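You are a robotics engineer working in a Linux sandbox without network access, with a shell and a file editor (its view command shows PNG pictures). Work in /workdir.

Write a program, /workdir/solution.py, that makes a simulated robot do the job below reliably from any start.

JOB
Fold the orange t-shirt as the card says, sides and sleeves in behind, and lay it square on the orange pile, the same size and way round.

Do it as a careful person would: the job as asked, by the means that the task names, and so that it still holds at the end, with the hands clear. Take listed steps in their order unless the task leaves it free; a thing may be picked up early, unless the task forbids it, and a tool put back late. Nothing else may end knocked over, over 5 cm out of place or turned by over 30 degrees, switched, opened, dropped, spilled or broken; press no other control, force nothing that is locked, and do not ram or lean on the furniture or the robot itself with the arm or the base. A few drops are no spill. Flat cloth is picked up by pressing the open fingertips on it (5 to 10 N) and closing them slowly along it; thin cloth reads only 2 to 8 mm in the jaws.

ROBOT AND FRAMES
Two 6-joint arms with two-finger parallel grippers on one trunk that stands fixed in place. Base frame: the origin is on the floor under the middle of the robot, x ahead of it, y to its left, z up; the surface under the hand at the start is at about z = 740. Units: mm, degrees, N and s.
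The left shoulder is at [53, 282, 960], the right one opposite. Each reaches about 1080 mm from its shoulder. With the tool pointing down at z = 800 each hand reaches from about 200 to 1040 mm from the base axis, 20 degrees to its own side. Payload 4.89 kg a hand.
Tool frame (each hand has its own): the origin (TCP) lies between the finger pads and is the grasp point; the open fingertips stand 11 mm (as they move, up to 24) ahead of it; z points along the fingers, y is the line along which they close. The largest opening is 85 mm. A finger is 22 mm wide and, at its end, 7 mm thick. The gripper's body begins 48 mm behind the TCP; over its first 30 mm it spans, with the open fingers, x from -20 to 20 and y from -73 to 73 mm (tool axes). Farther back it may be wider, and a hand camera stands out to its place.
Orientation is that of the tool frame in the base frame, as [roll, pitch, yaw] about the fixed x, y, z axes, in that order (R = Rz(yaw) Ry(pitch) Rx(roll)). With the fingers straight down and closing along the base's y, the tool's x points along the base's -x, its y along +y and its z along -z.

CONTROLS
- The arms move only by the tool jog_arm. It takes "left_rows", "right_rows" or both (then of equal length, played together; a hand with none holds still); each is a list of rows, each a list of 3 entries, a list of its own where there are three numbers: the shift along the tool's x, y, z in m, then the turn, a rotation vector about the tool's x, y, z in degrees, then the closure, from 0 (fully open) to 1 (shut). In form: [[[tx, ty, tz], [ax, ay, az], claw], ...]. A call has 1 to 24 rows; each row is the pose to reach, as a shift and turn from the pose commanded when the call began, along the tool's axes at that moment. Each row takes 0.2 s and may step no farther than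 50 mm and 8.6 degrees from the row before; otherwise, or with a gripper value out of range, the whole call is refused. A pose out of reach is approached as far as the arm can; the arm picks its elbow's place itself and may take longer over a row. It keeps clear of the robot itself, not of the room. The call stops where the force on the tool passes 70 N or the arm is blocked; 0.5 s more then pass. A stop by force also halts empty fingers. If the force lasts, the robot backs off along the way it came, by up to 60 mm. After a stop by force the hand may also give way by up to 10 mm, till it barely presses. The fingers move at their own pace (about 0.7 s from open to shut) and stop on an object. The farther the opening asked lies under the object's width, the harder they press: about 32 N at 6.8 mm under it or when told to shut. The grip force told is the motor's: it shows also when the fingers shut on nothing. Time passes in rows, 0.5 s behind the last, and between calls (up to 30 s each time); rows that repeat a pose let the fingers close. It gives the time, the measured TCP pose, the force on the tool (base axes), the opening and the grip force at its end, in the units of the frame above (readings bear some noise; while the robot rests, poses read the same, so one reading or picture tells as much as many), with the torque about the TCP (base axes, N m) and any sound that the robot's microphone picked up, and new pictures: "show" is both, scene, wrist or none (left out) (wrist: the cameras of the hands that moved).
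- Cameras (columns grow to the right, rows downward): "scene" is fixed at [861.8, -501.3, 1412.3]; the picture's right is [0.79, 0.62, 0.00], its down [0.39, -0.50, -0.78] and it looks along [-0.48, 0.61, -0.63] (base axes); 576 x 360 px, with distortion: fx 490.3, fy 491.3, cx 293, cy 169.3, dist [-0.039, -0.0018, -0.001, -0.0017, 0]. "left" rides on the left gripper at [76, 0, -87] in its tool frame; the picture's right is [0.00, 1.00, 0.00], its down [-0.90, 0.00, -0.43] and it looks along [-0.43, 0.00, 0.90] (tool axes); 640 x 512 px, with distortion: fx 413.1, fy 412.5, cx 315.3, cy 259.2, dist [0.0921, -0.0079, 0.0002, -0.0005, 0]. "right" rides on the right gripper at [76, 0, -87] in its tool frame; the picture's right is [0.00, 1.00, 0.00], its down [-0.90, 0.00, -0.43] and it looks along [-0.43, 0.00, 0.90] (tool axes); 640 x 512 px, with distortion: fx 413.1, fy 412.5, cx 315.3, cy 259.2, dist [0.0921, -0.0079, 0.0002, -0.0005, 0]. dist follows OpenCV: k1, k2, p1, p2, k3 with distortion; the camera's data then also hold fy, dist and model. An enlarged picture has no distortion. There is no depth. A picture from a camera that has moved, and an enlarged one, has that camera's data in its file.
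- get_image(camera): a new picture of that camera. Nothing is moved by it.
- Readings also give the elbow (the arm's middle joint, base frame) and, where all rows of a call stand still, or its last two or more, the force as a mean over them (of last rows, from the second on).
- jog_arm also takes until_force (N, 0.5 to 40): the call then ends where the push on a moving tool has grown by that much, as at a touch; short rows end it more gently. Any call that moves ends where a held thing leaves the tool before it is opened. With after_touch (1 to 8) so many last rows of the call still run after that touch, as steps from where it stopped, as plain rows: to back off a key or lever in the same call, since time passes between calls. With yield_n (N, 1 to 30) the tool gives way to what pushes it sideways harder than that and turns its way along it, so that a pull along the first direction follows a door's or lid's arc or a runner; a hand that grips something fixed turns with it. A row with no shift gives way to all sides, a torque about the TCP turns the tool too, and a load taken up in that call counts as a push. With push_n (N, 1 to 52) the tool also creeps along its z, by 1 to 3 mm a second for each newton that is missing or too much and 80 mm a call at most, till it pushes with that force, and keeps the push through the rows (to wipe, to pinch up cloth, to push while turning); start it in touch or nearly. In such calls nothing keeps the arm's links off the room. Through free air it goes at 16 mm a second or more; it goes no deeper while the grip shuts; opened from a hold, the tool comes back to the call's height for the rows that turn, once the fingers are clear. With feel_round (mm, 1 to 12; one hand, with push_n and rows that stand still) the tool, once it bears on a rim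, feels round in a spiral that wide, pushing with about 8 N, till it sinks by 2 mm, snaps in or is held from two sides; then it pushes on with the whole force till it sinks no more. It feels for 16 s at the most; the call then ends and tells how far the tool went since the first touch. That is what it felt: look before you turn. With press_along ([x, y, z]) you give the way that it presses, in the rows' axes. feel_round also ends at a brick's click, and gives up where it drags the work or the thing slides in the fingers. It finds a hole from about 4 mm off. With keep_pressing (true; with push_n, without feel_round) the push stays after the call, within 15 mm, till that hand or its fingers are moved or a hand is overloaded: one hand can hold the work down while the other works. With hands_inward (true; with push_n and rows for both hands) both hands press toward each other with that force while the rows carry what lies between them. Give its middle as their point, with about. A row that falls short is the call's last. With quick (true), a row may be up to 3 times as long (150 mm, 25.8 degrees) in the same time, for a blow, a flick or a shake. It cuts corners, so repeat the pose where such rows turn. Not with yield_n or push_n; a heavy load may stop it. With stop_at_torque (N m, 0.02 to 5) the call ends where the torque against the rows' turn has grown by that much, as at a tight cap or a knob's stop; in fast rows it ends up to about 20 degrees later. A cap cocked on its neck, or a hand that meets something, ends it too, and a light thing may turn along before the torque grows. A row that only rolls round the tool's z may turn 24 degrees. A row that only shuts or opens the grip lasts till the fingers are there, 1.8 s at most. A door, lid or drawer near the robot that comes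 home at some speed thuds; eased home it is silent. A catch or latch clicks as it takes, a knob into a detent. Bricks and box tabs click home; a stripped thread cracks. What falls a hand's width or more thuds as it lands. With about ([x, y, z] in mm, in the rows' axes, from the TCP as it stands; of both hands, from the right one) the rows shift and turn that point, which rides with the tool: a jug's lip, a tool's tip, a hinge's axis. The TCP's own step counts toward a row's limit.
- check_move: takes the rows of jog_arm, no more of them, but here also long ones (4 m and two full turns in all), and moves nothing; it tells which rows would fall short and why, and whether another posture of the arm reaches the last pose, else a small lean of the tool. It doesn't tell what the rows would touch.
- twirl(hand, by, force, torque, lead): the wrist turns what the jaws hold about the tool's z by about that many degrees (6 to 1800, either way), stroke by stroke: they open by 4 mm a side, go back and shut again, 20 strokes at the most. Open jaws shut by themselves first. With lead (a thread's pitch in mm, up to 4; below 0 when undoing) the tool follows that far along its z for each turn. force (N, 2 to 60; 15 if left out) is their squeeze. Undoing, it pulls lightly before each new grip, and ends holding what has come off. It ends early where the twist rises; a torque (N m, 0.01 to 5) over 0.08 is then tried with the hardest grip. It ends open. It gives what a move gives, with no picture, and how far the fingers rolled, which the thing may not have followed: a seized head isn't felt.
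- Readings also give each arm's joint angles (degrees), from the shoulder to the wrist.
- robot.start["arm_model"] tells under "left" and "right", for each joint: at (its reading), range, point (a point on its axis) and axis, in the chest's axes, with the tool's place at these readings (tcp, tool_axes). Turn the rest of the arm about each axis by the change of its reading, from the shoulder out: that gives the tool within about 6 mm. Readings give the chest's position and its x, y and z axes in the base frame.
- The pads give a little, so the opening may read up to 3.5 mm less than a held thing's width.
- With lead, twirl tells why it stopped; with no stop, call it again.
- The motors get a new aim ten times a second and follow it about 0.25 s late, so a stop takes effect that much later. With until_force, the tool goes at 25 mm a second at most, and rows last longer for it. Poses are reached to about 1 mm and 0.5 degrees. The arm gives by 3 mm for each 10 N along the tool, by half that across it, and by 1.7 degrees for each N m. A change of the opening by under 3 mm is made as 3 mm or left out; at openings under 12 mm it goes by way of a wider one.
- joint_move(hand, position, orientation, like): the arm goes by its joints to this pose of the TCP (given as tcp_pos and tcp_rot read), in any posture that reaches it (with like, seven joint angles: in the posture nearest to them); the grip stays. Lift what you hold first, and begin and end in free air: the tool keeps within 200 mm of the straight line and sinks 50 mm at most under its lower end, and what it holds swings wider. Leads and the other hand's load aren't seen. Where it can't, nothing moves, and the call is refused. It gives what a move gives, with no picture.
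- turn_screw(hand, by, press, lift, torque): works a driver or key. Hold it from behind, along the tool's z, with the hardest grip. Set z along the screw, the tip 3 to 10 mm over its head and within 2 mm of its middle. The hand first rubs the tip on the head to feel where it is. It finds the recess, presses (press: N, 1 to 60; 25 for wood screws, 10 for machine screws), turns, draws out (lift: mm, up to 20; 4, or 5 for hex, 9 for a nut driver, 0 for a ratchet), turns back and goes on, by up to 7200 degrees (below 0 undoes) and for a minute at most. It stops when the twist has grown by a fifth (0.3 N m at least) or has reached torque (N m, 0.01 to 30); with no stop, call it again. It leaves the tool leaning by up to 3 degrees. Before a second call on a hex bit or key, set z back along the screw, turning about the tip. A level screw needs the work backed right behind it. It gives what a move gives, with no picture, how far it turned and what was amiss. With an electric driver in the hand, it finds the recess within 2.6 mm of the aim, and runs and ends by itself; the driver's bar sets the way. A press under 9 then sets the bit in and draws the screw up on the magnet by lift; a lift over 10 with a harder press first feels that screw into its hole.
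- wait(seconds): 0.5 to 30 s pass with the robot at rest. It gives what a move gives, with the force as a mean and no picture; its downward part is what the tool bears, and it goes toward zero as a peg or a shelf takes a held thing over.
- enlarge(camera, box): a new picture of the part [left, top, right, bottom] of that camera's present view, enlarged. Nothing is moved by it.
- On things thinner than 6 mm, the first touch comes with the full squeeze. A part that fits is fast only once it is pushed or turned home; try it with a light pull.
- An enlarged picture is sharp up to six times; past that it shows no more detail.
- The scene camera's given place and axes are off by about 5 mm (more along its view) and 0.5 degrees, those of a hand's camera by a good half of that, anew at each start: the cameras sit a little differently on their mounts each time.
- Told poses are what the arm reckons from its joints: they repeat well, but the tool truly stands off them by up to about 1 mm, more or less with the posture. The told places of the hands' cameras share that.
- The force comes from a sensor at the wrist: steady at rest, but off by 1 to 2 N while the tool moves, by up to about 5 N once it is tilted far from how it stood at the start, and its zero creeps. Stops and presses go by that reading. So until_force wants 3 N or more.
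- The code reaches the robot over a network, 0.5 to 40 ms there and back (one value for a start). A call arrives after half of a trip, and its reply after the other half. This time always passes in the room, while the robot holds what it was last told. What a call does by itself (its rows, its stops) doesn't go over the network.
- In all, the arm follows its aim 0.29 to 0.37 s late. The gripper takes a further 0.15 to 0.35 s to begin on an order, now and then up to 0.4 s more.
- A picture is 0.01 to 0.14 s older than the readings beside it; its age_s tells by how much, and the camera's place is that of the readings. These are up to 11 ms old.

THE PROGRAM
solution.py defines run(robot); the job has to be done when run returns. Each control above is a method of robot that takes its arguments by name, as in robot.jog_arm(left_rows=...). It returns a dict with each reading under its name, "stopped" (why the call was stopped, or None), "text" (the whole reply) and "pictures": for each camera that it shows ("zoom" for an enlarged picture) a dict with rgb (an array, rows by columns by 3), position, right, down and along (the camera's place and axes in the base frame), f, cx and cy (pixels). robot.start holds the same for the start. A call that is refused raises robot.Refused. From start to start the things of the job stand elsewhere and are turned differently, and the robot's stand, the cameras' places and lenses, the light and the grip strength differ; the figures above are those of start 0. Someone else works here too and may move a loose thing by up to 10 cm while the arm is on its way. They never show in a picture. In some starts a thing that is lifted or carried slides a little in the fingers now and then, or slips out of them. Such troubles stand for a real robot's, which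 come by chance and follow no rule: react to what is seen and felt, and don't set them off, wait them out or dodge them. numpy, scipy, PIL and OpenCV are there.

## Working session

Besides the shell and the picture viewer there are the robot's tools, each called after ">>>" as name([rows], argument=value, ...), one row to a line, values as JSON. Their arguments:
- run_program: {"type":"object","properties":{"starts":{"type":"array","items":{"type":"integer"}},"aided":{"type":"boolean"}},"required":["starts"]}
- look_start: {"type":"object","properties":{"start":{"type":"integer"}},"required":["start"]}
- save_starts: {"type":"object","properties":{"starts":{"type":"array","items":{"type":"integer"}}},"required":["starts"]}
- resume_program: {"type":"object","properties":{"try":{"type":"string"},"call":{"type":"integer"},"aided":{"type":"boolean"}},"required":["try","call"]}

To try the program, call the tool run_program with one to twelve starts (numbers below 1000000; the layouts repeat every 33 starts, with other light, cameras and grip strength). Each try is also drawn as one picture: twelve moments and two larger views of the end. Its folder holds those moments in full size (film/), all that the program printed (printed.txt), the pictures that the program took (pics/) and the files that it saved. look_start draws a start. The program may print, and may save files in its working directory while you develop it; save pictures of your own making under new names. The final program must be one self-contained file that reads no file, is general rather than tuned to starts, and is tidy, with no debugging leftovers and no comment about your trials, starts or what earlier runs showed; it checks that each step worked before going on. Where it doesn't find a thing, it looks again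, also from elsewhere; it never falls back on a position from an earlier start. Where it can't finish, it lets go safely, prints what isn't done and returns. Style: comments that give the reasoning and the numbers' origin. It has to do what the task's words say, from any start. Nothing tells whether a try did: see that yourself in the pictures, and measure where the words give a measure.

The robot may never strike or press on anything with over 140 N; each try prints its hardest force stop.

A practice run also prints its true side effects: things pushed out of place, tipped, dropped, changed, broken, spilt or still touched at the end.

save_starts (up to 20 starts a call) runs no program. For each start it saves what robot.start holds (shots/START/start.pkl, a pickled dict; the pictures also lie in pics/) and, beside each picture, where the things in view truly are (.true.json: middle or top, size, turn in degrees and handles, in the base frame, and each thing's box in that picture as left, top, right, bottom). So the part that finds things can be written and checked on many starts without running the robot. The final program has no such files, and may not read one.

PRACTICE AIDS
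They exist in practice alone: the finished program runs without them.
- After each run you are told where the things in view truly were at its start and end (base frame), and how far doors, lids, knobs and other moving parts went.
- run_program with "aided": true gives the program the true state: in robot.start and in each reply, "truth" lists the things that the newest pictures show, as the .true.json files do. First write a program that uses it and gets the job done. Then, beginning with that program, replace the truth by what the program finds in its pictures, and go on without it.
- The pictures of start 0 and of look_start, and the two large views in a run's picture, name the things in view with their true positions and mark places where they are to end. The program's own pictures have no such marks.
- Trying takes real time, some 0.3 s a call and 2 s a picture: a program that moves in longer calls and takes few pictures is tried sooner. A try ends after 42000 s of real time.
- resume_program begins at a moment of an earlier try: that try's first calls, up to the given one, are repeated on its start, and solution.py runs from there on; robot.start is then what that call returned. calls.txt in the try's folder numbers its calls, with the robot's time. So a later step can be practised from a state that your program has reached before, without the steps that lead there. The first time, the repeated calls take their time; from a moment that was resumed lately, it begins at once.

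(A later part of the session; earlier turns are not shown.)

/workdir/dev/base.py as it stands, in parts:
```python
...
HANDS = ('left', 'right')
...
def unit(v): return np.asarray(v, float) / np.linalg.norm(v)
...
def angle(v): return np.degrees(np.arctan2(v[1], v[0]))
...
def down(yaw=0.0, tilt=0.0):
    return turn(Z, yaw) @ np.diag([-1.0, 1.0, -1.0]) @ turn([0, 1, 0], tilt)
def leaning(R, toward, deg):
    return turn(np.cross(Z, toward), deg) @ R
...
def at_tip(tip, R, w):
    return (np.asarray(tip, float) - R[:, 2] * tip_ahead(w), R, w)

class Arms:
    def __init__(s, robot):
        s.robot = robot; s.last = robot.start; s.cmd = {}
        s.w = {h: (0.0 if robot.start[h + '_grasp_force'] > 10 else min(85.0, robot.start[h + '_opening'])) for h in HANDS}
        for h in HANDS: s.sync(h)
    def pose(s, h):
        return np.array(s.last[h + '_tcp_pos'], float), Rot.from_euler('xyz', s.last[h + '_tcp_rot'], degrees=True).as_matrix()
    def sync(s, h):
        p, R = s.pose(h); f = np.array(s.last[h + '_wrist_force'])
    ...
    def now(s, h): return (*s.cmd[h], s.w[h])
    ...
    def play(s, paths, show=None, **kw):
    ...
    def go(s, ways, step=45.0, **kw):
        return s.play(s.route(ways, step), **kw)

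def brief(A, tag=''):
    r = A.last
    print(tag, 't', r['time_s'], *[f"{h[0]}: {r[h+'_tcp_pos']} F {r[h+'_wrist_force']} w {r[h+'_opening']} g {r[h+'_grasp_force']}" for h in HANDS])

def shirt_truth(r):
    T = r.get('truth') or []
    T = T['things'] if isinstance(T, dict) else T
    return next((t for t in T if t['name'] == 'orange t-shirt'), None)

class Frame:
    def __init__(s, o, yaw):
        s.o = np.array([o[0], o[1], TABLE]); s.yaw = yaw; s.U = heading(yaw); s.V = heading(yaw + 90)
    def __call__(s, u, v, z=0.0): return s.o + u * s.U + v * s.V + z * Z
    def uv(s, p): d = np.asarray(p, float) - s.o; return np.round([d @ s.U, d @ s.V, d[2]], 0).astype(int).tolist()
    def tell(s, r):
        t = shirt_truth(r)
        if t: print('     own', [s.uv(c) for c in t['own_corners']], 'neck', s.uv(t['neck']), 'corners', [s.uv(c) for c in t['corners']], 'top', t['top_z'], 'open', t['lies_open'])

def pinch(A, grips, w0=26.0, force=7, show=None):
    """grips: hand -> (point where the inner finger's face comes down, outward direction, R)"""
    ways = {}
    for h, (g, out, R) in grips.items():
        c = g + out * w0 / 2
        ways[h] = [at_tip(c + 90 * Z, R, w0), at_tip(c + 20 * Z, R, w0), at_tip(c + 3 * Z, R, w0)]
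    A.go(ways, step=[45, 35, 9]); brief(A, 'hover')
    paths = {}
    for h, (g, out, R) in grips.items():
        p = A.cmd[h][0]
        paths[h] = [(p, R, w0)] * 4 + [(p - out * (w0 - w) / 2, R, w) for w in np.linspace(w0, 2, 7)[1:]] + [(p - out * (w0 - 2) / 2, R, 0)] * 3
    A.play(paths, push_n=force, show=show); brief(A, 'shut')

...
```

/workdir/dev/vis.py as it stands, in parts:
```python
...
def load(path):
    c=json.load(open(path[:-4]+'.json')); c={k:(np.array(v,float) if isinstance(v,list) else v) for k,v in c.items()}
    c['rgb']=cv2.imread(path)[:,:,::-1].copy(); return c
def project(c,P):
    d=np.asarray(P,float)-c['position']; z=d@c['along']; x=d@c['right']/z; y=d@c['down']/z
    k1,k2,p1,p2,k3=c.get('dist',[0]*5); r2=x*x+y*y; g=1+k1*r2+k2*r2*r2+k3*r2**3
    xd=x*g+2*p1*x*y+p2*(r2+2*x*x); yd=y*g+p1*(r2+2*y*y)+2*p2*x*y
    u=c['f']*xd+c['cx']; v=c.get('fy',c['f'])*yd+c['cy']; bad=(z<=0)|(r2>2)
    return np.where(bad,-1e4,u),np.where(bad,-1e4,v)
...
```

```bash
cd /workdir; python3 - <<'E'
s=open('dev/base.py').read()
s=s[:s.index('def pinch(A')]
s=s.replace('''class Arms:''','''SIDE = {'left': 1.0, 'right': -1.0}
def stretch(h, p, R):
    w = p - 142.0 * R[:, 2] - np.array([60.0, 420.0 * SIDE[h], 960.0])
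    a = np.arctan2(w[1], w[0]) + SIDE[h] * np.arcsin(min(1.0, 134.0 / np.hypot(w[0], w[1])))
    n = np.array([-np.sin(a), np.cos(a), 0.0])
    e = w - 100.0 * unit(np.cross(R[:, 2], n))
    return np.linalg.norm(e - n * (e @ n))

def reach(h, tip, R, w):
    home = unit((np.array([60.0, 420.0 * SIDE[h], 0.0]) - tip) * [1, 1, 0])
    for deg in np.arange(0, 50, 0.5):
        pose = at_tip(tip, leaning(R, home, deg), w)
        if stretch(h, *pose[:2]) < 800.0: break
    return pose

class Arms:''')
s+='''def pinch(A, grips, w0=22.0, force=7, show=None, z=4.0):
    """grips: hand -> (point where the inner finger's face comes down, outward direction, R)"""
    ways = {}
    for h, (g, out, R) in grips.items():
        c = g + out * w0 / 2
        ways[h] = [at_tip(c + (z + 60) * Z, R, w0), at_tip(c + (z + 14) * Z, R, w0), at_tip(c + z * Z, R, w0)]
    A.go(ways, step=[45, 30, 14]); brief(A, 'hover')
    paths = {}
    for h, (g, out, R) in grips.items():
        p = A.cmd[h][0]
        paths[h] = [(p, R, w0)] * 4 + [(p - out * (w0 - w) / 2, R, w) for w in np.linspace(w0, 6, 5)[1:]] + [(p - out * (w0 - 3) / 2, R, 0)] * 3
    A.play(paths, push_n=force, show=show); brief(A, 'shut')

def look(A, F, u, h='left', H=450):
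    R = down(F.yaw, 15)
    ways = {h: [(F(u - 20, 0, H) - R @ np.array([76, 0, -87.]), R, 85)]}
    o = 'right' if h == 'left' else 'left'
    ways[o] = [(np.array([520, -330 if o == 'right' else 380, 950.]), down(), 85)]
    A.go(ways)
    r = A.robot.get_image(camera=h); F.tell(r)

def side_fold(A, F, s, half=93.0, lean=(0, 25), top=12.0, show=None):
    sl, hm = ('left', 'right') if s > 0 else ('right', 'left')
    pts = {sl: (335, 261 - 35, lean[0]), hm: (15, 166.5 - 29, lean[1])}
    R0 = down(F.yaw)
    pinch(A, {h: (F(u, s * v), s * F.V, R0) for h, (u, v, l) in pts.items()}, show=show); F.tell(A.last)
    paths = {}
    for h, (u, v, l) in pts.items():
        r = v - half; paths[h] = []
        for t in np.linspace(0, 1, 15)[1:]:
            th = np.pi * t
            R = leaning(R0, -s * F.V, l * np.clip(1.6 * t - 0.4, 0, 1))
            paths[h].append(reach(h, F(u, s * (half + r * np.cos(th) + 3 * t), 3 + (top - 3) * t + 0.85 * r * np.sin(th)), R, 0))
    A.play(paths, show=show); brief(A, 'over'); F.tell(A.last)
    ways = {}
    for h in pts:
        p, R, _ = A.now(h); d = -s * F.V
        ways[h] = [(p + 2 * Z, R, 30), (p + 4 * Z + d, R, 30), (p + 6 * Z + 2 * d, R, 30), (p + 6 * Z + 46 * d, R, 30), (p + 70 * Z + 50 * d, R, 30)]
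    A.go(ways, step=[9, 9, 9, 15, 35], show=show); brief(A, 'free'); F.tell(A.last)
'''
open('dev/base.py','w').write(s)
E
cd dev; python3 -c "
from base import *
import json,re,glob
L=json.load(open(glob.glob('../runs/008*')[0]+'/checks.json'))
ok=[];bad=[]
for l in L:
    m=max(stretch(h,np.array(p),np.array(R)) for h in HANDS for p,R,w in l['P'][h])
    (ok if 'every' in l['text'] else bad).append((round(m),l['text'][:150]))
print(sorted(ok)[-3:]); [print(b) for b in sorted(bad)[:14]]
"; cd ..
cat dev/base.py > solution.py; cat >> solution.py <<'E'

def run(robot):
    A = Arms(robot)
    F = Frame([430.5, 61], angle([426.5, -79]))
    side_fold(A, F, 1, show='wrist')
    look(A, F, 250)
    side_fold(A, F, -1, lean=(0, 0), show='wrist')
    look(A, F, 250)
E
```

```text
[(817, 'every row is in reach'), (818, 'every row is in reach'), (825, 'every row is in reach')]
(739, "left hand would fall short: row 9, 10 (row 9: the arm would meet the robot's body; short by 10.0 mm and 0.0 degrees; no clear posture reaches the last")
(756, 'right hand would fall short: row 10 (row 10: the arm would meet the other arm; short by 45.0 mm and 0.0 degrees; another posture of the arm reaches th')
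(771, 'right hand would fall short: row 10 (row 10: the arm would meet the other arm; short by 58.0 mm and 0.0 degrees; another posture of the arm reaches th')
(777, 'right hand would fall short: row 10 (row 10: joint 3 at its end (1 is at the shoulder); short by 10.0 mm and 0.0 degrees; no clear posture reaches the')
(778, 'left hand would fall short: row 10 (row 10: joint 3 at its end (1 is at the shoulder); short by 30.0 mm and 0.0 degrees; no clear posture reaches the ')
(778, 'right hand would fall short: row 10 (row 10: joint 3 at its end (1 is at the shoulder); short by 30.0 mm and 0.0 degrees; no clear posture reaches the')
(781, 'right hand would fall short: row 10 (row 10: joint 3 at its end (1 is at the shoulder); short by 60.0 mm and 0.0 degrees; no clear posture reaches the')
(783, 'left hand would fall short: row 10 (row 10: joint 3 at its end (1 is at the shoulder); short by 10.0 mm and 0.0 degrees; no clear posture reaches the ')
(784, 'left hand would fall short: row 9, 10 (row 9: the arm would meet the other arm; short by 15.0 mm and 0.0 degrees; no clear posture reaches the last po')
(785, 'left hand would fall short: row 10 (row 10: joint 3 at its end (1 is at the shoulder); short by 20.0 mm and 0.0 degrees; no clear posture reaches the ')
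(787, 'left hand would fall short: row 10 (row 10: the arm would meet the other arm; short by 59.0 mm and 0.0 degrees; another posture of the arm reaches the')
(789, 'right hand would fall short: row 9, 10 (row 9: joint 3 at its end (1 is at the shoulder); short by 10.0 mm and 0.0 degrees; no clear posture reaches t')
(790, 'left hand would fall short: row 10 (row 10: joint 3 at its end (1 is at the shoulder); short by 30.0 mm and 0.0 degrees; no clear posture reaches the ')
(790, 'left hand would fall short: row 9, 10 (row 9: the arm would meet the other arm; short by 13.0 mm and 0.0 degrees; no clear posture reaches the last po')
```

>>> run_program(starts=[0], aided=true)

```text
start 0: the program ran to its end; ended at 31 s after 12 calls; force stops 0; side effects: none; picture: runs/009_start0/film.png
truly, at the start (base frame, mm): orange t-shirt middle [658.0, 19.0, 742.0], its own corners (two of the hem, then the upper outer ends) [[400.0, -103.0, 742.0], [461.0, 225.0, 742.0], [817.0, 246.0, 743.0], [725.0, -250.0, 743.0]], the middle of its top edge [857.0, -18.0, 742.0], 100% lying open; folded orange t-shirt middle [675.0, -403.0, 792.0], turned -92.0 degrees; folded orange t-shirt middle [681.0, -399.0, 771.0], turned -91.0 degrees; folded orange t-shirt middle [675.0, -407.0, 750.0], turned -94.0 degrees
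truly, at the end (base frame, mm): orange t-shirt middle [654.0, 18.0, 748.0], its own corners (two of the hem, then the upper outer ends) [[420.0, 0.0, 756.0], [447.0, 121.0, 761.0], [752.0, -31.0, 747.0], [750.0, 37.0, 758.0]], the middle of its top edge [855.0, -18.0, 742.0], 54% lying open; folded orange t-shirt middle [675.0, -403.0, 792.0], turned -92.0 degrees; folded orange t-shirt middle [681.0, -399.0, 771.0], turned -91.0 degrees; folded orange t-shirt middle [675.0, -407.0, 750.0], turned -94.0 degrees
hover t 3.9 l: [803.2, 232.9, 767.7] F [-0.5, -0.1, 1.1] w 22.1 g 0.1 r: [472.1, 204.4, 767.5] F [-0.2, 0.1, 1.2] w 22.5 g 0.1
shut t 6.7 l: [801.7, 224.6, 766.6] F [0.2, 1.5, 5.9] w 1.3 g 31.9 r: [470.9, 196.2, 765.9] F [-0.7, 2.2, 7.2] w 2.1 g 3.9
     own [[-2, -163, 2], [5, 153, 8], [343, 235, 1], [345, -250, 3]] neck [433, 2, 2] corners [[360, 227, 1], [5, 153, 8], [-2, -163, 2], [345, -250, 3]] top 749.0 open 1.0
over t 10.2 l: [752.2, -37.8, 774.4] F [-0.5, -0.2, 0.5] w 0.8 g 32.1 r: [452.4, 98.0, 772.8] F [0.1, 0.0, 1.0] w 1.7 g 1.5
     own [[-2, -163, 2], [9, 61, 18], [337, -27, 4], [345, -250, 3]] neck [433, 2, 2] corners [[430, 82, 10], [1, 93, 12], [-2, -163, 2], [345, -250, 3]] top 772.0 open 0.79
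free t 12.4 l: [743.0, -86.7, 843.7] F [-0.2, 0.3, -0.3] w 30.0 g 0.0 r: [443.8, 48.4, 842.4] F [0.5, 0.3, 0.2] w 30.4 g 0.1
     own [[-2, -163, 2], [7, 66, 21], [334, -30, 8], [345, -250, 3]] neck [433, 2, 2] corners [[430, 82, 9], [1, 95, 11], [-2, -163, 2], [345, -250, 3]] top 776.0 open 0.79
     own [[-2, -163, 2], [7, 66, 21], [334, -30, 8], [345, -250, 3]] neck [433, 2, 2] corners [[430, 82, 9], [1, 95, 11], [-2, -163, 2], [345, -250, 3]] top 776.0 open 0.79
hover t 18.2 l: [417.6, -86.8, 767.2] F [0.2, 0.1, 0.6] w 21.6 g 0.1 r: [717.3, -232.5, 768.1] F [-0.1, 0.1, 0.4] w 21.6 g 0.0
shut t 21.1 l: [419.4, -78.0, 766.4] F [-0.9, -2.2, 6.5] w 1.3 g 31.9 r: [719.6, -223.3, 766.1] F [0.1, -1.5, 6.3] w 1.7 g 31.4
     own [[-3, -150, 1], [5, 62, 21], [333, -32, 8], [342, -235, 1]] neck [432, 0, 2] corners [[428, 79, 9], [0, 91, 10], [-3, -150, 1], [359, -227, 1]] top 776.0 open 0.78
over t 24.5 l: [435.8, 8.7, 775.1] F [-0.6, -0.3, 0.6] w 0.8 g 31.9 r: [764.8, 37.1, 774.4] F [-0.5, -0.8, 1.8] w 1.7 g 31.7
     own [[-2, -59, 7], [5, 62, 21], [333, -32, 7], [321, 32, 9]] neck [432, 0, 2] corners [[428, 79, 9], [0, 91, 10], [-2, -98, 13], [428, -78, 10]] top 784.0 open 0.53
free t 26.8 l: [444.5, 57.7, 844.7] F [-0.5, -0.5, -0.5] w 30.0 g 0.1 r: [773.7, 86.1, 843.5] F [-0.4, -0.4, 0.8] w 30.4 g 0.0
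     own [[1, -62, 16], [5, 62, 21], [333, -32, 7], [319, 35, 18]] neck [432, 0, 2] corners [[428, 79, 9], [0, 91, 10], [0, -101, 12], [428, -79, 9]] top 783.0 open 0.54
     own [[1, -62, 16], [5, 62, 21], [333, -32, 7], [319, 35, 18]] neck [432, 0, 2] corners [[428, 79, 9], [0, 91, 10], [0, -101, 12], [428, -79, 9]] top 783.0 open 0.54
```

```bash
cd /workdir; python3 dev/vis.py last left,right 4; head -12 $(ls -d runs/* | tail -1)/printed.txt
```

```text
/workdir/runs/009_start0 14
hover t 3.9 l: [803.2, 232.9, 767.7] F [-0.5, -0.1, 1.1] w 22.1 g 0.1 r: [472.1, 204.4, 767.5] F [-0.2, 0.1, 1.2] w 22.5 g 0.1
shut t 6.7 l: [801.7, 224.6, 766.6] F [0.2, 1.5, 5.9] w 1.3 g 31.9 r: [470.9, 196.2, 765.9] F [-0.7, 2.2, 7.2] w 2.1 g 3.9
     own [[-2, -163, 2], [5, 153, 8], [343, 235, 1], [345, -250, 3]] neck [433, 2, 2] corners [[360, 227, 1], [5, 153, 8], [-2, -163, 2], [345, -250, 3]] top 749.0 open 1.0
over t 10.2 l: [752.2, -37.8, 774.4] F [-0.5, -0.2, 0.5] w 0.8 g 32.1 r: [452.4, 98.0, 772.8] F [0.1, 0.0, 1.0] w 1.7 g 1.5
     own [[-2, -163, 2], [9, 61, 18], [337, -27, 4], [345, -250, 3]] neck [433, 2, 2] corners [[430, 82, 10], [1, 93, 12], [-2, -163, 2], [345, -250, 3]] top 772.0 open 0.79
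free t 12.4 l: [743.0, -86.7, 843.7] F [-0.2, 0.3, -0.3] w 30.0 g 0.0 r: [443.8, 48.4, 842.4] F [0.5, 0.3, 0.2] w 30.4 g 0.1
     own [[-2, -163, 2], [7, 66, 21], [334, -30, 8], [345, -250, 3]] neck [433, 2, 2] corners [[430, 82, 9], [1, 95, 11], [-2, -163, 2], [345, -250, 3]] top 776.0 open 0.79
     own [[-2, -163, 2], [7, 66, 21], [334, -30, 8], [345, -250, 3]] neck [433, 2, 2] corners [[430, 82, 9], [1, 95, 11], [-2, -163, 2], [345, -250, 3]] top 776.0 open 0.79
hover t 18.2 l: [417.6, -86.8, 767.2] F [0.2, 0.1, 0.6] w 21.6 g 0.1 r: [717.3, -232.5, 768.1] F [-0.1, 0.1, 0.4] w 21.6 g 0.0
shut t 21.1 l: [419.4, -78.0, 766.4] F [-0.9, -2.2, 6.5] w 1.3 g 31.9 r: [719.6, -223.3, 766.1] F [0.1, -1.5, 6.3] w 1.7 g 31.4
     own [[-3, -150, 1], [5, 62, 21], [333, -32, 8], [342, -235, 1]] neck [432, 0, 2] corners [[428, 79, 9], [0, 91, 10], [-3, -150, 1], [359, -227, 1]] top 776.0 open 0.78
over t 24.5 l: [435.8, 8.7, 775.1] F [-0.6, -0.3, 0.6] w 0.8 g 31.9 r: [764.8, 37.1, 774.4] F [-0.5, -0.8, 1.8] w 1.7 g 31.7
```

View /workdir/dev/v.png

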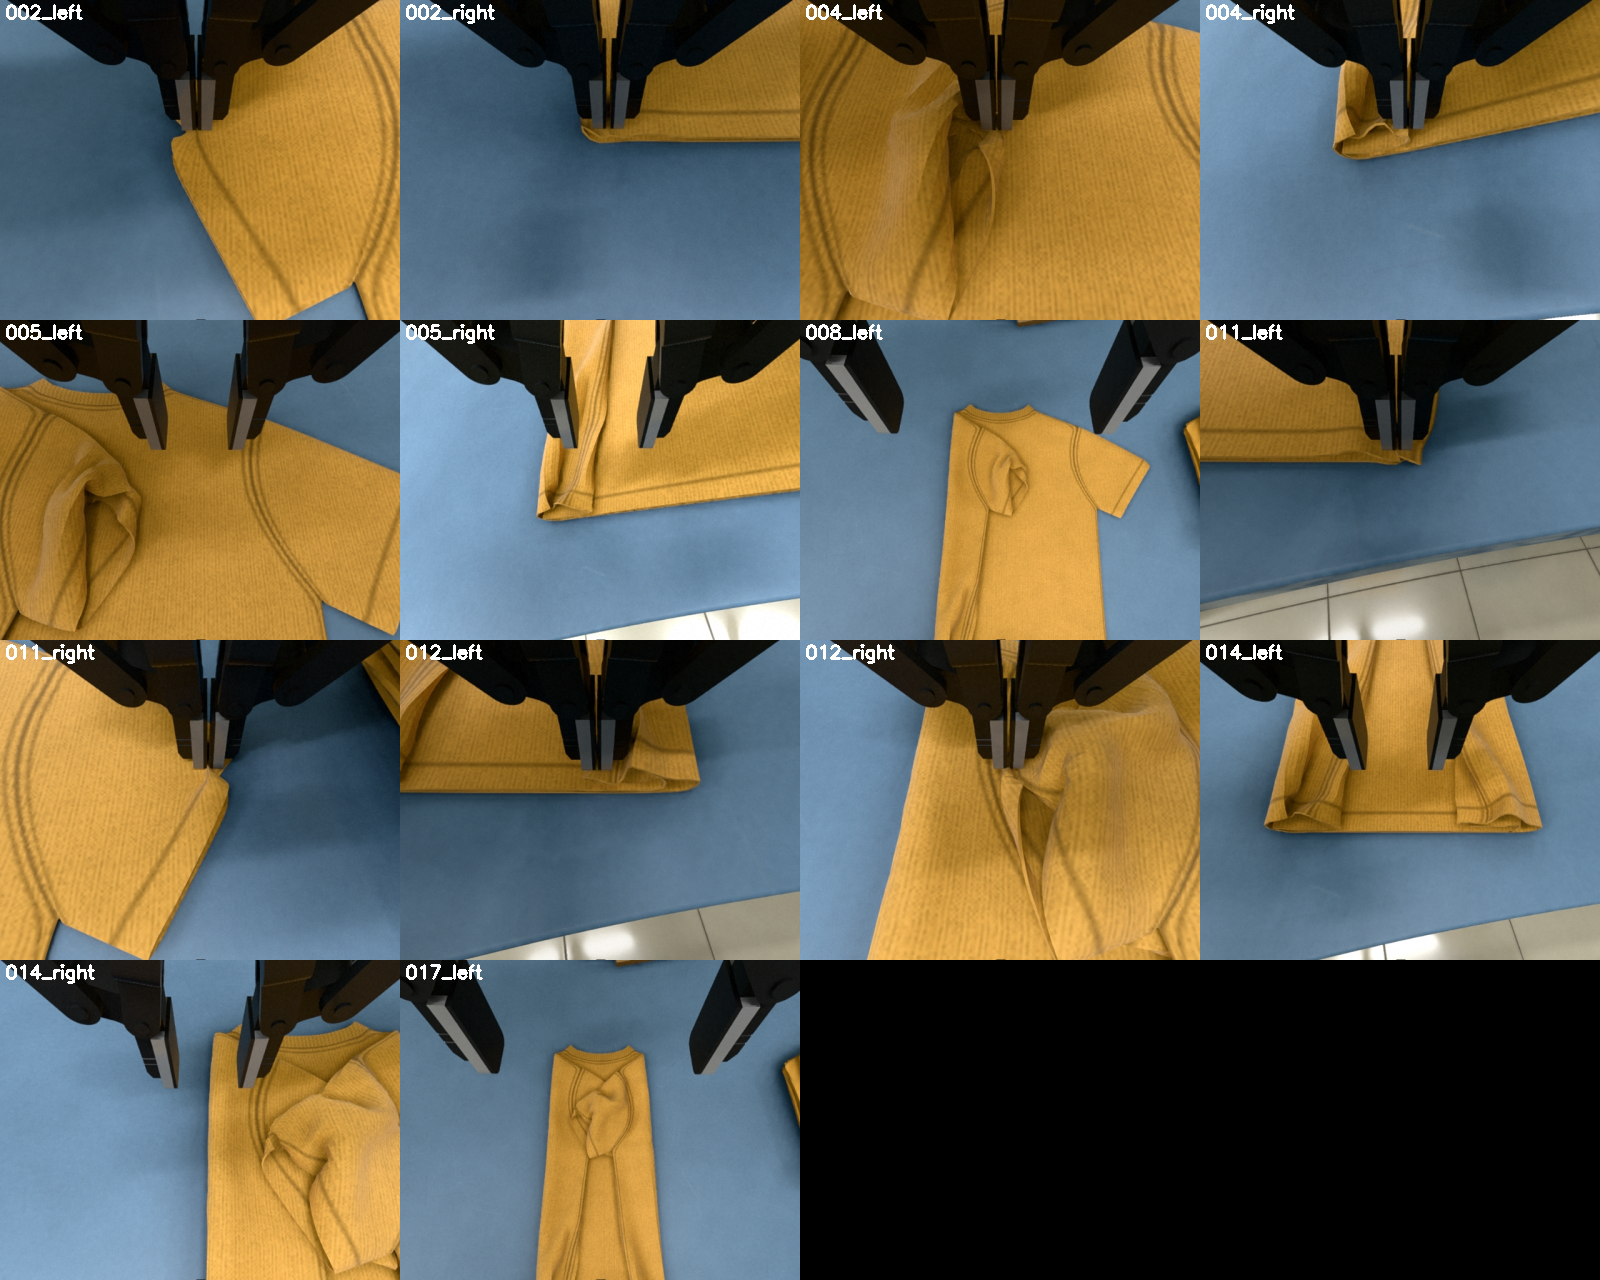

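```bash
cd /workdir; python3 -c "
import cv2,numpy as np
R='runs/009_start0/pics/'
def g(f,box,s): 
    im=cv2.imread(R+f+'.png')[::-1,::-1][box[1]:box[3],box[0]:box[2]]
    return cv2.resize(im,(520,400),interpolation=cv2.INTER_CUBIC)
o=[g('002_right',(230,150,430,304),0),g('004_right',(190,130,450,330),0),g('012_left',(260,130,520,330),0),g('002_left',(230,150,430,304),0),g('005_left',(0,150,390,450),0),g('014_left',(80,150,560,512),0)]
cv2.imwrite('dev/v.png',np.vstack([np.hstack(o[:3]),np.hstack(o[3:])]))"
```

```text
(no output)
```

View /workdir/dev/v.png

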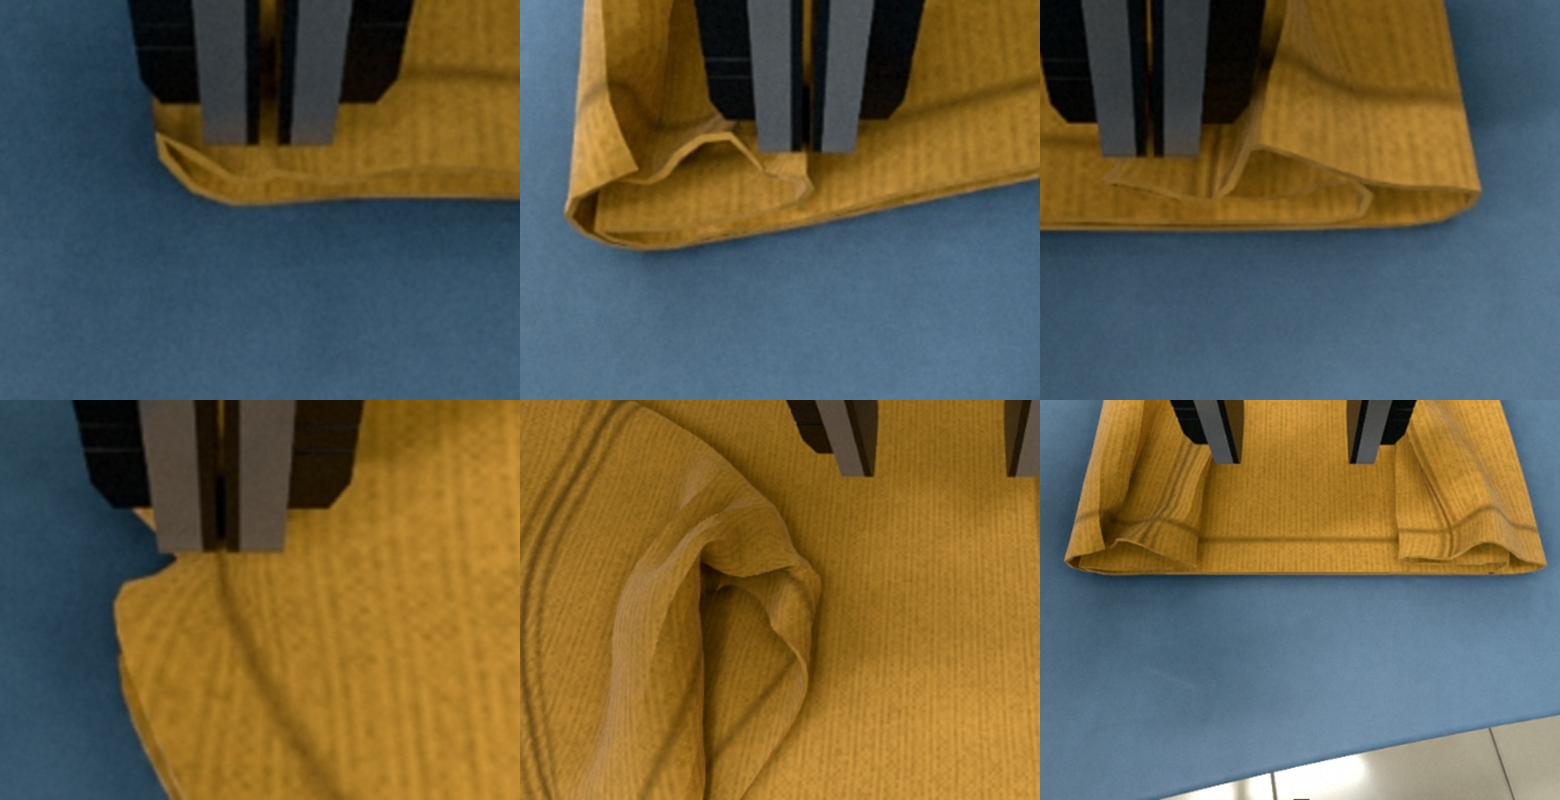

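```bash
cd /workdir; python3 - <<'E'
s=open('dev/base.py').read()
s=s.replace('class Frame:','''def project(c, P):
    d = np.asarray(P, float) - c['position']; z = d @ c['along']; x = d @ c['right'] / z; y = d @ c['down'] / z
    k1, k2, p1, p2, k3 = c['dist']; r2 = x * x + y * y; g = 1 + k1 * r2 + k2 * r2 * r2
    u = c['f'] * (x * g + 2 * p1 * x * y + p2 * (r2 + 2 * x * x)) + c['cx']
    v = c['fy'] * (y * g + p1 * (r2 + 2 * y * y) + 2 * p2 * x * y) + c['cy']
    bad = (z <= 0) | (r2 > 2)
    return np.where(bad, -1e4, u).astype('f4'), np.where(bad, -1e4, v).astype('f4')

def sample(c, P):
    return cv2.remap(c['rgb'], *project(c, P), cv2.INTER_LINEAR)

def is_cloth(rgb):
    r, g, b = np.moveaxis(rgb.astype(float), -1, 0)
    return (r - b > 0.45 * r) & (r > 50) & (g > 0.45 * r)

def edge_offset(c, e, out, along, span=(-30, -8)):
    a, b = np.meshgrid(np.arange(*span, 1.0), np.arange(-40, 40, 0.5), indexing='ij')
    m = is_cloth(sample(c, e + a[..., None] * along + b[..., None] * out))
    return float(np.median([b[0][np.nonzero(r)[0].max()] for r in m if r.any()]))

def frame_from_truth(r):
    t = shirt_truth(r); c = np.array(t['own_corners']); h = (c[0] + c[1]) / 2
    return Frame(h, angle(np.array(t['neck']) - h))

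class Frame:''')
open('dev/base.py','w').write(s)
E
cat dev/base.py > solution.py; cat >> solution.py <<'E'

def pinch_path(e, out, R0, bite, leans, slide=False):
    """leans: lean at each of the openings"""
    w0 = bite + 12
    ws = list(np.linspace(w0, 6, 7)) + [0, 0, 0]
    P = []
    for w, l in zip(ws, list(leans) + [leans[-1]] * 2):
        th = np.radians(l); g = max(w, 3)
        mid = e - out * bite + out * (w0 if slide else g) / 2 * np.cos(th) + Z * (7 + g / 2) * abs(np.sin(th))
        P.append(at_tip(mid, leaning(R0, out, l), g)[:2] + (w,))
    return P

def run(robot):
    A = Arms(robot)
    F = frame_from_truth(robot.start)
    V = dict(A=(18, [5] * 8), B=(26, [5] * 8), C=(26, [0] * 8, True), D=(18, [6, 6, 6, 2, -5, -12, -12, -12]), E=(22, [12] * 8), F=(22, [25] * 8), G=(12, [5] * 8), H=(32, [4] * 8))
    order = ['AB', 'DE', 'FH', 'BA', 'CG'] if F.yaw < -5 else ['ED', 'HF', 'GA', 'BD', 'AC']
    cal = {}
    for u, pair in zip([15, 72, 129, 186, 235], order):
        print('TEST', u, pair)
        A.go({h: [at_tip(F(u, SIDE[h] * 160, 30), down(F.yaw), 36)] for h in HANDS}, show='wrist')
        P = {}
        for h, k in zip(HANDS, pair):
            out = SIDE[h] * F.V; e = F(u, SIDE[h] * 166.5, 2)
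            d = edge_offset(A.last['pictures'][h], e, out, F.U, (-12, 0)); cal.setdefault(h, d); d -= cal[h]
            print('   edge', h, d, cal[h])
            P[h] = pinch_path(F(u, SIDE[h] * (166.5 + d)), out, down(F.yaw), *V[k])
        A.go({h: [(P[h][0][0] + 14 * Z, *P[h][0][1:]), (P[h][0][0] + 3.5 * Z, *P[h][0][1:])] for h in HANDS}, step=20)
        A.play({h: [(p + 3.5 * Z, R, w) for p, R, w in [P[h][0]] * 3 + P[h]] for h in HANDS}, push_n=7); brief(A, 'shut')
        Q = {h: A.now(h) for h in HANDS}
        A.go({h: [(Q[h][0] + 28 * Z - 8 * SIDE[h] * F.V, Q[h][1], 0)] for h in HANDS}, step=10, show='wrist'); brief(A, 'up'); F.tell(A.last)
        A.go({h: [(Q[h][0] + 8 * Z + 3 * SIDE[h] * F.V, Q[h][1], 0), (Q[h][0] + 9 * Z + 4 * SIDE[h] * F.V, Q[h][1], 20), (Q[h][0] + 10 * Z + 5 * SIDE[h] * F.V, Q[h][1], 20), (Q[h][0] + 10 * Z + 30 * SIDE[h] * F.V, Q[h][1], 20), (Q[h][0] + 35 * Z + 30 * SIDE[h] * F.V, Q[h][1], 20)] for h in HANDS}, step=[12, 12, 1, 13, 30])
E
```

```text
(no output)
```

>>> run_program(starts=[0,1], aided=true)

```text
start 0: the program ran to its end; ended at 50 s after 25 calls; force stops 0; side effects: none; picture: runs/010_start0/film.png
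truly, at the start (base frame, mm): orange t-shirt middle [658.0, 19.0, 742.0], its own corners (two of the hem, then the upper outer ends) [[400.0, -103.0, 742.0], [461.0, 225.0, 742.0], [817.0, 246.0, 743.0], [725.0, -250.0, 743.0]], the middle of its top edge [857.0, -18.0, 742.0], 100% lying open; folded orange t-shirt middle [675.0, -403.0, 792.0], turned -92.0 degrees; folded orange t-shirt middle [681.0, -399.0, 771.0], turned -91.0 degrees; folded orange t-shirt middle [675.0, -407.0, 750.0], turned -94.0 degrees
truly, at the end (base frame, mm): orange t-shirt middle [651.0, 27.0, 743.0], its own corners (two of the hem, then the upper outer ends) [[408.0, -94.0, 746.0], [462.0, 229.0, 743.0], [783.0, 246.0, 741.0], [695.0, -223.0, 741.0]], the middle of its top edge [846.0, -9.0, 742.0], 98% lying open
TEST 15 AB
   edge left 0.0 3.0
   edge right 0.0 3.0
shut t 7.3 l: [473.9, 207.8, 765.9] F [0.8, 2.9, 6.5] w 3.1 g 3.8 r: [419.2, -83.5, 765.5] F [-1.0, -2.4, 5.8] w 2.1 g 31.8
up t 9.2 l: [471.4, 199.5, 791.4] F [0.4, 0.0, 1.0] w 2.1 g 31.5 r: [420.2, -75.2, 791.9] F [-0.7, 0.0, -0.1] w 2.3 g 31.6
     own [[0, -134, 30], [2, 143, 39], [345, 252, 3], [343, -252, 3]] neck [433, 0, 2] corners [[345, 252, 3], [0, 142, 28], [0, -134, 30], [343, -252, 3]] top 780.0 open 1.0
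TEST 72 DE
   edge left 0.0 3.0
   edge right -3.5 3.0
shut t 17.5 l: [528.1, 190.4, 766.7] F [-0.2, 3.8, 8.2] w 2.1 g 31.9 r: [474.7, -96.5, 764.6] F [-0.4, -2.5, 6.4] w 3.6 g 4.0
up t 19.4 l: [526.0, 181.6, 791.8] F [-0.1, 0.4, -0.3] w 2.1 g 32.1 r: [476.5, -88.4, 791.8] F [-0.3, 0.0, -1.0] w 2.3 g 31.9
     own [[7, -155, 12], [2, 146, 37], [344, 252, 3], [336, -252, 3]] neck [431, -2, 2] corners [[344, 252, 3], [3, 148, 25], [7, -155, 12], [336, -252, 3]] top 780.0 open 1.0
TEST 129 FH
   edge left -0.5 3.0
   edge right -7.0 3.0
shut t 27.5 l: [585.3, 188.2, 765.5] F [-0.1, 0.8, 6.1] w 2.1 g 31.8 r: [533.9, -90.7, 765.6] F [-0.3, -2.6, 6.1] w 2.7 g 8.3
up t 28.7 l: [583.2, 180.0, 791.3] F [0.3, -0.6, 1.2] w 2.1 g 31.9 r: [535.2, -82.9, 791.2] F [-0.3, -0.1, -0.2] w 2.7 g 7.8
     own [[9, -158, 12], [8, 165, 8], [332, 248, 2], [325, -248, 2]] neck [428, -2, 2] corners [[332, 248, 2], [8, 165, 8], [9, -158, 12], [325, -248, 2]] top 791.0 open 0.98
TEST 186 BA
   edge left -8.5 3.0
   edge right -6.0 3.0
shut t 37.3 l: [638.9, 160.0, 765.7] F [1.6, 1.9, 6.5] w 3.1 g 31.6 r: [586.6, -116.0, 765.5] F [-0.4, -2.5, 6.0] w 1.7 g 31.7
up t 38.5 l: [636.2, 151.4, 790.0] F [-0.2, -0.6, 0.2] w 3.1 g 32.0 r: [587.8, -108.2, 791.3] F [0.5, 0.1, 0.6] w 1.7 g 32.3
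     own [[5, -160, 2], [7, 166, 7], [318, 239, 2], [324, -247, 2]] neck [427, -1, 2] corners [[318, 239, 2], [7, 166, 7], [5, -160, 2], [324, -247, 2]] top 779.0 open 0.97
TEST 235 CG
   edge left 9.5 3.0
   edge right -7.75 3.0
shut t 46.8 l: [693.2, 184.2, 766.6] F [-1.8, 0.3, 8.6] w 3.6 g 12.1 r: [634.8, -129.3, 765.7] F [-0.7, -1.9, 5.3] w 2.1 g 31.9
up t 48.0 l: [691.3, 176.6, 790.9] F [-0.6, 0.0, -0.4] w 3.1 g 11.6 r: [635.7, -120.8, 791.9] F [0.5, 0.6, -0.3] w 2.1 g 31.5
     own [[7, -154, 9], [-1, 171, 2], [298, 232, 7], [305, -226, 2]] neck [422, 7, 2] corners [[359, 186, 6], [-1, 171, 2], [7, -154, 9], [360, -173, 1]] top 779.0 open 0.96

start 1: the program ran to its end; ended at 52 s after 25 calls; force stops 0; side effects: none; picture: runs/010_start1/film.png
truly, at the start (base frame, mm): orange t-shirt middle [662.0, 5.0, 742.0], its own corners (two of the hem, then the upper outer ends) [[423.0, -151.0, 742.0], [439.0, 182.0, 742.0], [789.0, 251.0, 743.0], [765.0, -253.0, 743.0]], the middle of its top edge [865.0, -5.0, 742.0], 100% lying open; folded orange t-shirt middle [548.0, -481.0, 792.0], turned -87.0 degrees; folded orange t-shirt middle [555.0, -472.0, 771.0], turned -85.0 degrees; folded orange t-shirt middle [550.0, -481.0, 750.0], turned -88.0 degrees
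truly, at the end (base frame, mm): orange t-shirt middle [653.0, -5.0, 744.0], its own corners (two of the hem, then the upper outer ends) [[423.0, -154.0, 742.0], [450.0, 153.0, 748.0], [764.0, 235.0, 742.0], [724.0, -232.0, 741.0]], the middle of its top edge [850.0, -15.0, 742.0], 96% lying open; folded orange t-shirt middle [555.0, -472.0, 771.0], turned -85.0 degrees; folded orange t-shirt middle [548.0, -481.0, 792.0], turned -87.0 degrees; folded orange t-shirt middle [550.0, -481.0, 750.0], turned -88.0 degrees
TEST 15 ED
   edge left 0.0 -2.5
   edge right 0.0 -2.0
shut t 6.9 l: [452.9, 164.8, 764.8] F [-0.4, 2.7, 7.4] w 1.9 g 20.8 r: [439.1, -129.5, 766.9] F [-2.2, -2.3, 10.6] w 1.9 g 20.2
up t 8.1 l: [452.8, 156.5, 791.4] F [-0.1, 0.1, 0.0] w 1.6 g 20.9 r: [439.4, -121.3, 793.3] F [-0.3, -0.2, 0.7] w 1.9 g 20.0
     own [[1, -142, 29], [0, 139, 27], [340, 253, 3], [344, -252, 3]] neck [431, 1, 2] corners [[340, 253, 3], [1, 143, 16], [1, -142, 29], [344, -252, 3]] top 775.0 open 1.0
TEST 72 HF
   edge left -5.0 -2.5
   edge right -3.0 -2.0
shut t 18.0 l: [509.4, 144.7, 765.8] F [1.0, 1.3, 5.4] w 3.2 g 3.3 r: [496.7, -138.8, 765.0] F [-0.6, -3.5, 6.5] w 3.5 g 20.7
up t 19.2 l: [508.4, 136.8, 791.4] F [-0.4, -0.3, -0.3] w 3.2 g 3.1 r: [496.2, -129.9, 790.5] F [0.5, 0.7, -2.4] w 3.5 g 20.6
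     own [[8, -149, 23], [11, 140, 37], [333, 250, 2], [338, -250, 3]] neck [429, 2, 2] corners [[333, 250, 2], [5, 143, 45], [8, -149, 23], [338, -250, 3]] top 793.0 open 0.98
TEST 129 GA
   edge left -5.5 -2.5
   edge right -4.0 -2.0
shut t 28.0 l: [568.3, 161.8, 765.7] F [0.1, 2.4, 7.3] w 4.5 g 2.7 r: [553.2, -138.6, 766.0] F [0.4, -2.7, 7.6] w 1.6 g 21.0
up t 29.9 l: [566.8, 153.9, 791.1] F [-0.1, -0.3, -0.2] w 1.6 g 20.4 r: [553.6, -130.1, 790.9] F [0.5, -0.1, -1.0] w 1.6 g 20.8
     own [[9, -162, 6], [10, 149, 10], [334, 252, 1], [336, -249, 2]] neck [428, 2, 2] corners [[334, 252, 1], [4, 154, 17], [9, -162, 6], [336, -249, 2]] top 774.0 open 0.99
TEST 186 BD
   edge left -3.0 -2.5
   edge right -7.25 -2.0
shut t 38.3 l: [623.2, 146.9, 765.6] F [0.1, 1.4, 5.6] w 2.9 g 20.2 r: [610.8, -130.5, 767.4] F [0.2, -2.8, 8.3] w 2.4 g 21.2
up t 39.6 l: [622.8, 138.4, 791.5] F [-0.2, 0.2, -0.1] w 2.9 g 20.5 r: [610.7, -121.8, 791.9] F [-0.6, -0.8, 0.8] w 2.4 g 20.8
     own [[7, -162, 2], [10, 149, 9], [318, 246, 1], [325, -242, 2]] neck [426, 3, 2] corners [[318, 246, 1], [4, 153, 17], [7, -162, 2], [325, -242, 2]] top 780.0 open 0.96
TEST 235 AC
   edge left 22.0 -2.5
   edge right -5.5 -2.0
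shut t 48.2 l: [674.7, 178.6, 765.0] F [0.8, 2.3, 6.8] w 2.9 g 21.3 r: [658.9, -149.1, 766.9] F [0.3, 0.3, 6.3] w 6.1 g 2.8
up t 50.1 l: [673.4, 169.9, 790.2] F [-0.3, -0.2, -0.2] w 2.9 g 20.5 r: [659.6, -141.8, 791.7] F [0.1, 0.1, -0.5] w 2.9 g 21.2
     own [[2, -170, 3], [11, 142, 10], [299, 225, 1], [303, -231, 1]] neck [424, -3, 2] corners [[359, 179, 6], [7, 149, 4], [2, -170, 3], [360, -181, 1]] top 780.0 open 0.95
```

```bash
cd /workdir; cat > dev/tips.py <<'E'
import cv2,numpy as np,glob,sys,os
n=int(sys.argv[1]); o=[]
for run in sorted(glob.glob('/workdir/runs/*'))[-n:]:
    fs=[f for f in sorted(glob.glob(run+'/pics/*.png')) if not os.path.basename(f).startswith('000') and 'scene' not in f]
    for i,f in enumerate(fs):
        if i%4<2: continue
        im=cv2.imread(f)[::-1,::-1][130:370,170:470].copy(); cv2.putText(im,os.path.basename(f)[:-4],(5,18),0,0.6,(255,255,255),2); o.append(im)
while len(o)%4: o.append(o[0]*0)
cv2.imwrite('/workdir/dev/v.png',np.vstack([np.hstack(o[i:i+4]) for i in range(0,len(o),4)]))
E
python3 dev/tips.py 2; for R in $(ls -d runs/* | tail -2); do grep -E "TEST|shut|up|edge|!!|STOP" $R/printed.txt | sed -E 's/\[[-0-9.]+, [-0-9.]+, ([0-9.]+)\] F/\1 F/g' | cut -c1-150; done
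```

```text
TEST 15 AB
   edge left 0.0 3.0
   edge right 0.0 3.0
shut t 7.3 l: 765.9 F [0.8, 2.9, 6.5] w 3.1 g 3.8 r: 765.5 F [-1.0, -2.4, 5.8] w 2.1 g 31.8
up t 9.2 l: 791.4 F [0.4, 0.0, 1.0] w 2.1 g 31.5 r: 791.9 F [-0.7, 0.0, -0.1] w 2.3 g 31.6
TEST 72 DE
   edge left 0.0 3.0
   edge right -3.5 3.0
shut t 17.5 l: 766.7 F [-0.2, 3.8, 8.2] w 2.1 g 31.9 r: 764.6 F [-0.4, -2.5, 6.4] w 3.6 g 4.0
up t 19.4 l: 791.8 F [-0.1, 0.4, -0.3] w 2.1 g 32.1 r: 791.8 F [-0.3, 0.0, -1.0] w 2.3 g 31.9
TEST 129 FH
   edge left -0.5 3.0
   edge right -7.0 3.0
shut t 27.5 l: 765.5 F [-0.1, 0.8, 6.1] w 2.1 g 31.8 r: 765.6 F [-0.3, -2.6, 6.1] w 2.7 g 8.3
up t 28.7 l: 791.3 F [0.3, -0.6, 1.2] w 2.1 g 31.9 r: 791.2 F [-0.3, -0.1, -0.2] w 2.7 g 7.8
TEST 186 BA
   edge left -8.5 3.0
   edge right -6.0 3.0
shut t 37.3 l: 765.7 F [1.6, 1.9, 6.5] w 3.1 g 31.6 r: 765.5 F [-0.4, -2.5, 6.0] w 1.7 g 31.7
up t 38.5 l: 790.0 F [-0.2, -0.6, 0.2] w 3.1 g 32.0 r: 791.3 F [0.5, 0.1, 0.6] w 1.7 g 32.3
TEST 235 CG
   edge left 9.5 3.0
   edge right -7.75 3.0
shut t 46.8 l: 766.6 F [-1.8, 0.3, 8.6] w 3.6 g 12.1 r: 765.7 F [-0.7, -1.9, 5.3] w 2.1 g 31.9
up t 48.0 l: 790.9 F [-0.6, 0.0, -0.4] w 3.1 g 11.6 r: 791.9 F [0.5, 0.6, -0.3] w 2.1 g 31.5
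TEST 15 ED
   edge left 0.0 -2.5
   edge right 0.0 -2.0
shut t 6.9 l: 764.8 F [-0.4, 2.7, 7.4] w 1.9 g 20.8 r: 766.9 F [-2.2, -2.3, 10.6] w 1.9 g 20.2
up t 8.1 l: 791.4 F [-0.1, 0.1, 0.0] w 1.6 g 20.9 r: 793.3 F [-0.3, -0.2, 0.7] w 1.9 g 20.0
TEST 72 HF
   edge left -5.0 -2.5
   edge right -3.0 -2.0
shut t 18.0 l: 765.8 F [1.0, 1.3, 5.4] w 3.2 g 3.3 r: 765.0 F [-0.6, -3.5, 6.5] w 3.5 g 20.7
up t 19.2 l: 791.4 F [-0.4, -0.3, -0.3] w 3.2 g 3.1 r: 790.5 F [0.5, 0.7, -2.4] w 3.5 g 20.6
TEST 129 GA
   edge left -5.5 -2.5
   edge right -4.0 -2.0
shut t 28.0 l: 765.7 F [0.1, 2.4, 7.3] w 4.5 g 2.7 r: 766.0 F [0.4, -2.7, 7.6] w 1.6 g 21.0
up t 29.9 l: 791.1 F [-0.1, -0.3, -0.2] w 1.6 g 20.4 r: 790.9 F [0.5, -0.1, -1.0] w 1.6 g 20.8
TEST 186 BD
   edge left -3.0 -2.5
   edge right -7.25 -2.0
shut t 38.3 l: 765.6 F [0.1, 1.4, 5.6] w 2.9 g 20.2 r: 767.4 F [0.2, -2.8, 8.3] w 2.4 g 21.2
up t 39.6 l: 791.5 F [-0.2, 0.2, -0.1] w 2.9 g 20.5 r: 791.9 F [-0.6, -0.8, 0.8] w 2.4 g 20.8
TEST 235 AC
   edge left 22.0 -2.5
   edge right -5.5 -2.0
shut t 48.2 l: 765.0 F [0.8, 2.3, 6.8] w 2.9 g 21.3 r: 766.9 F [0.3, 0.3, 6.3] w 6.1 g 2.8
up t 50.1 l: 790.2 F [-0.3, -0.2, -0.2] w 2.9 g 20.5 r: 791.7 F [0.1, 0.1, -0.5] w 2.9 g 21.2
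```

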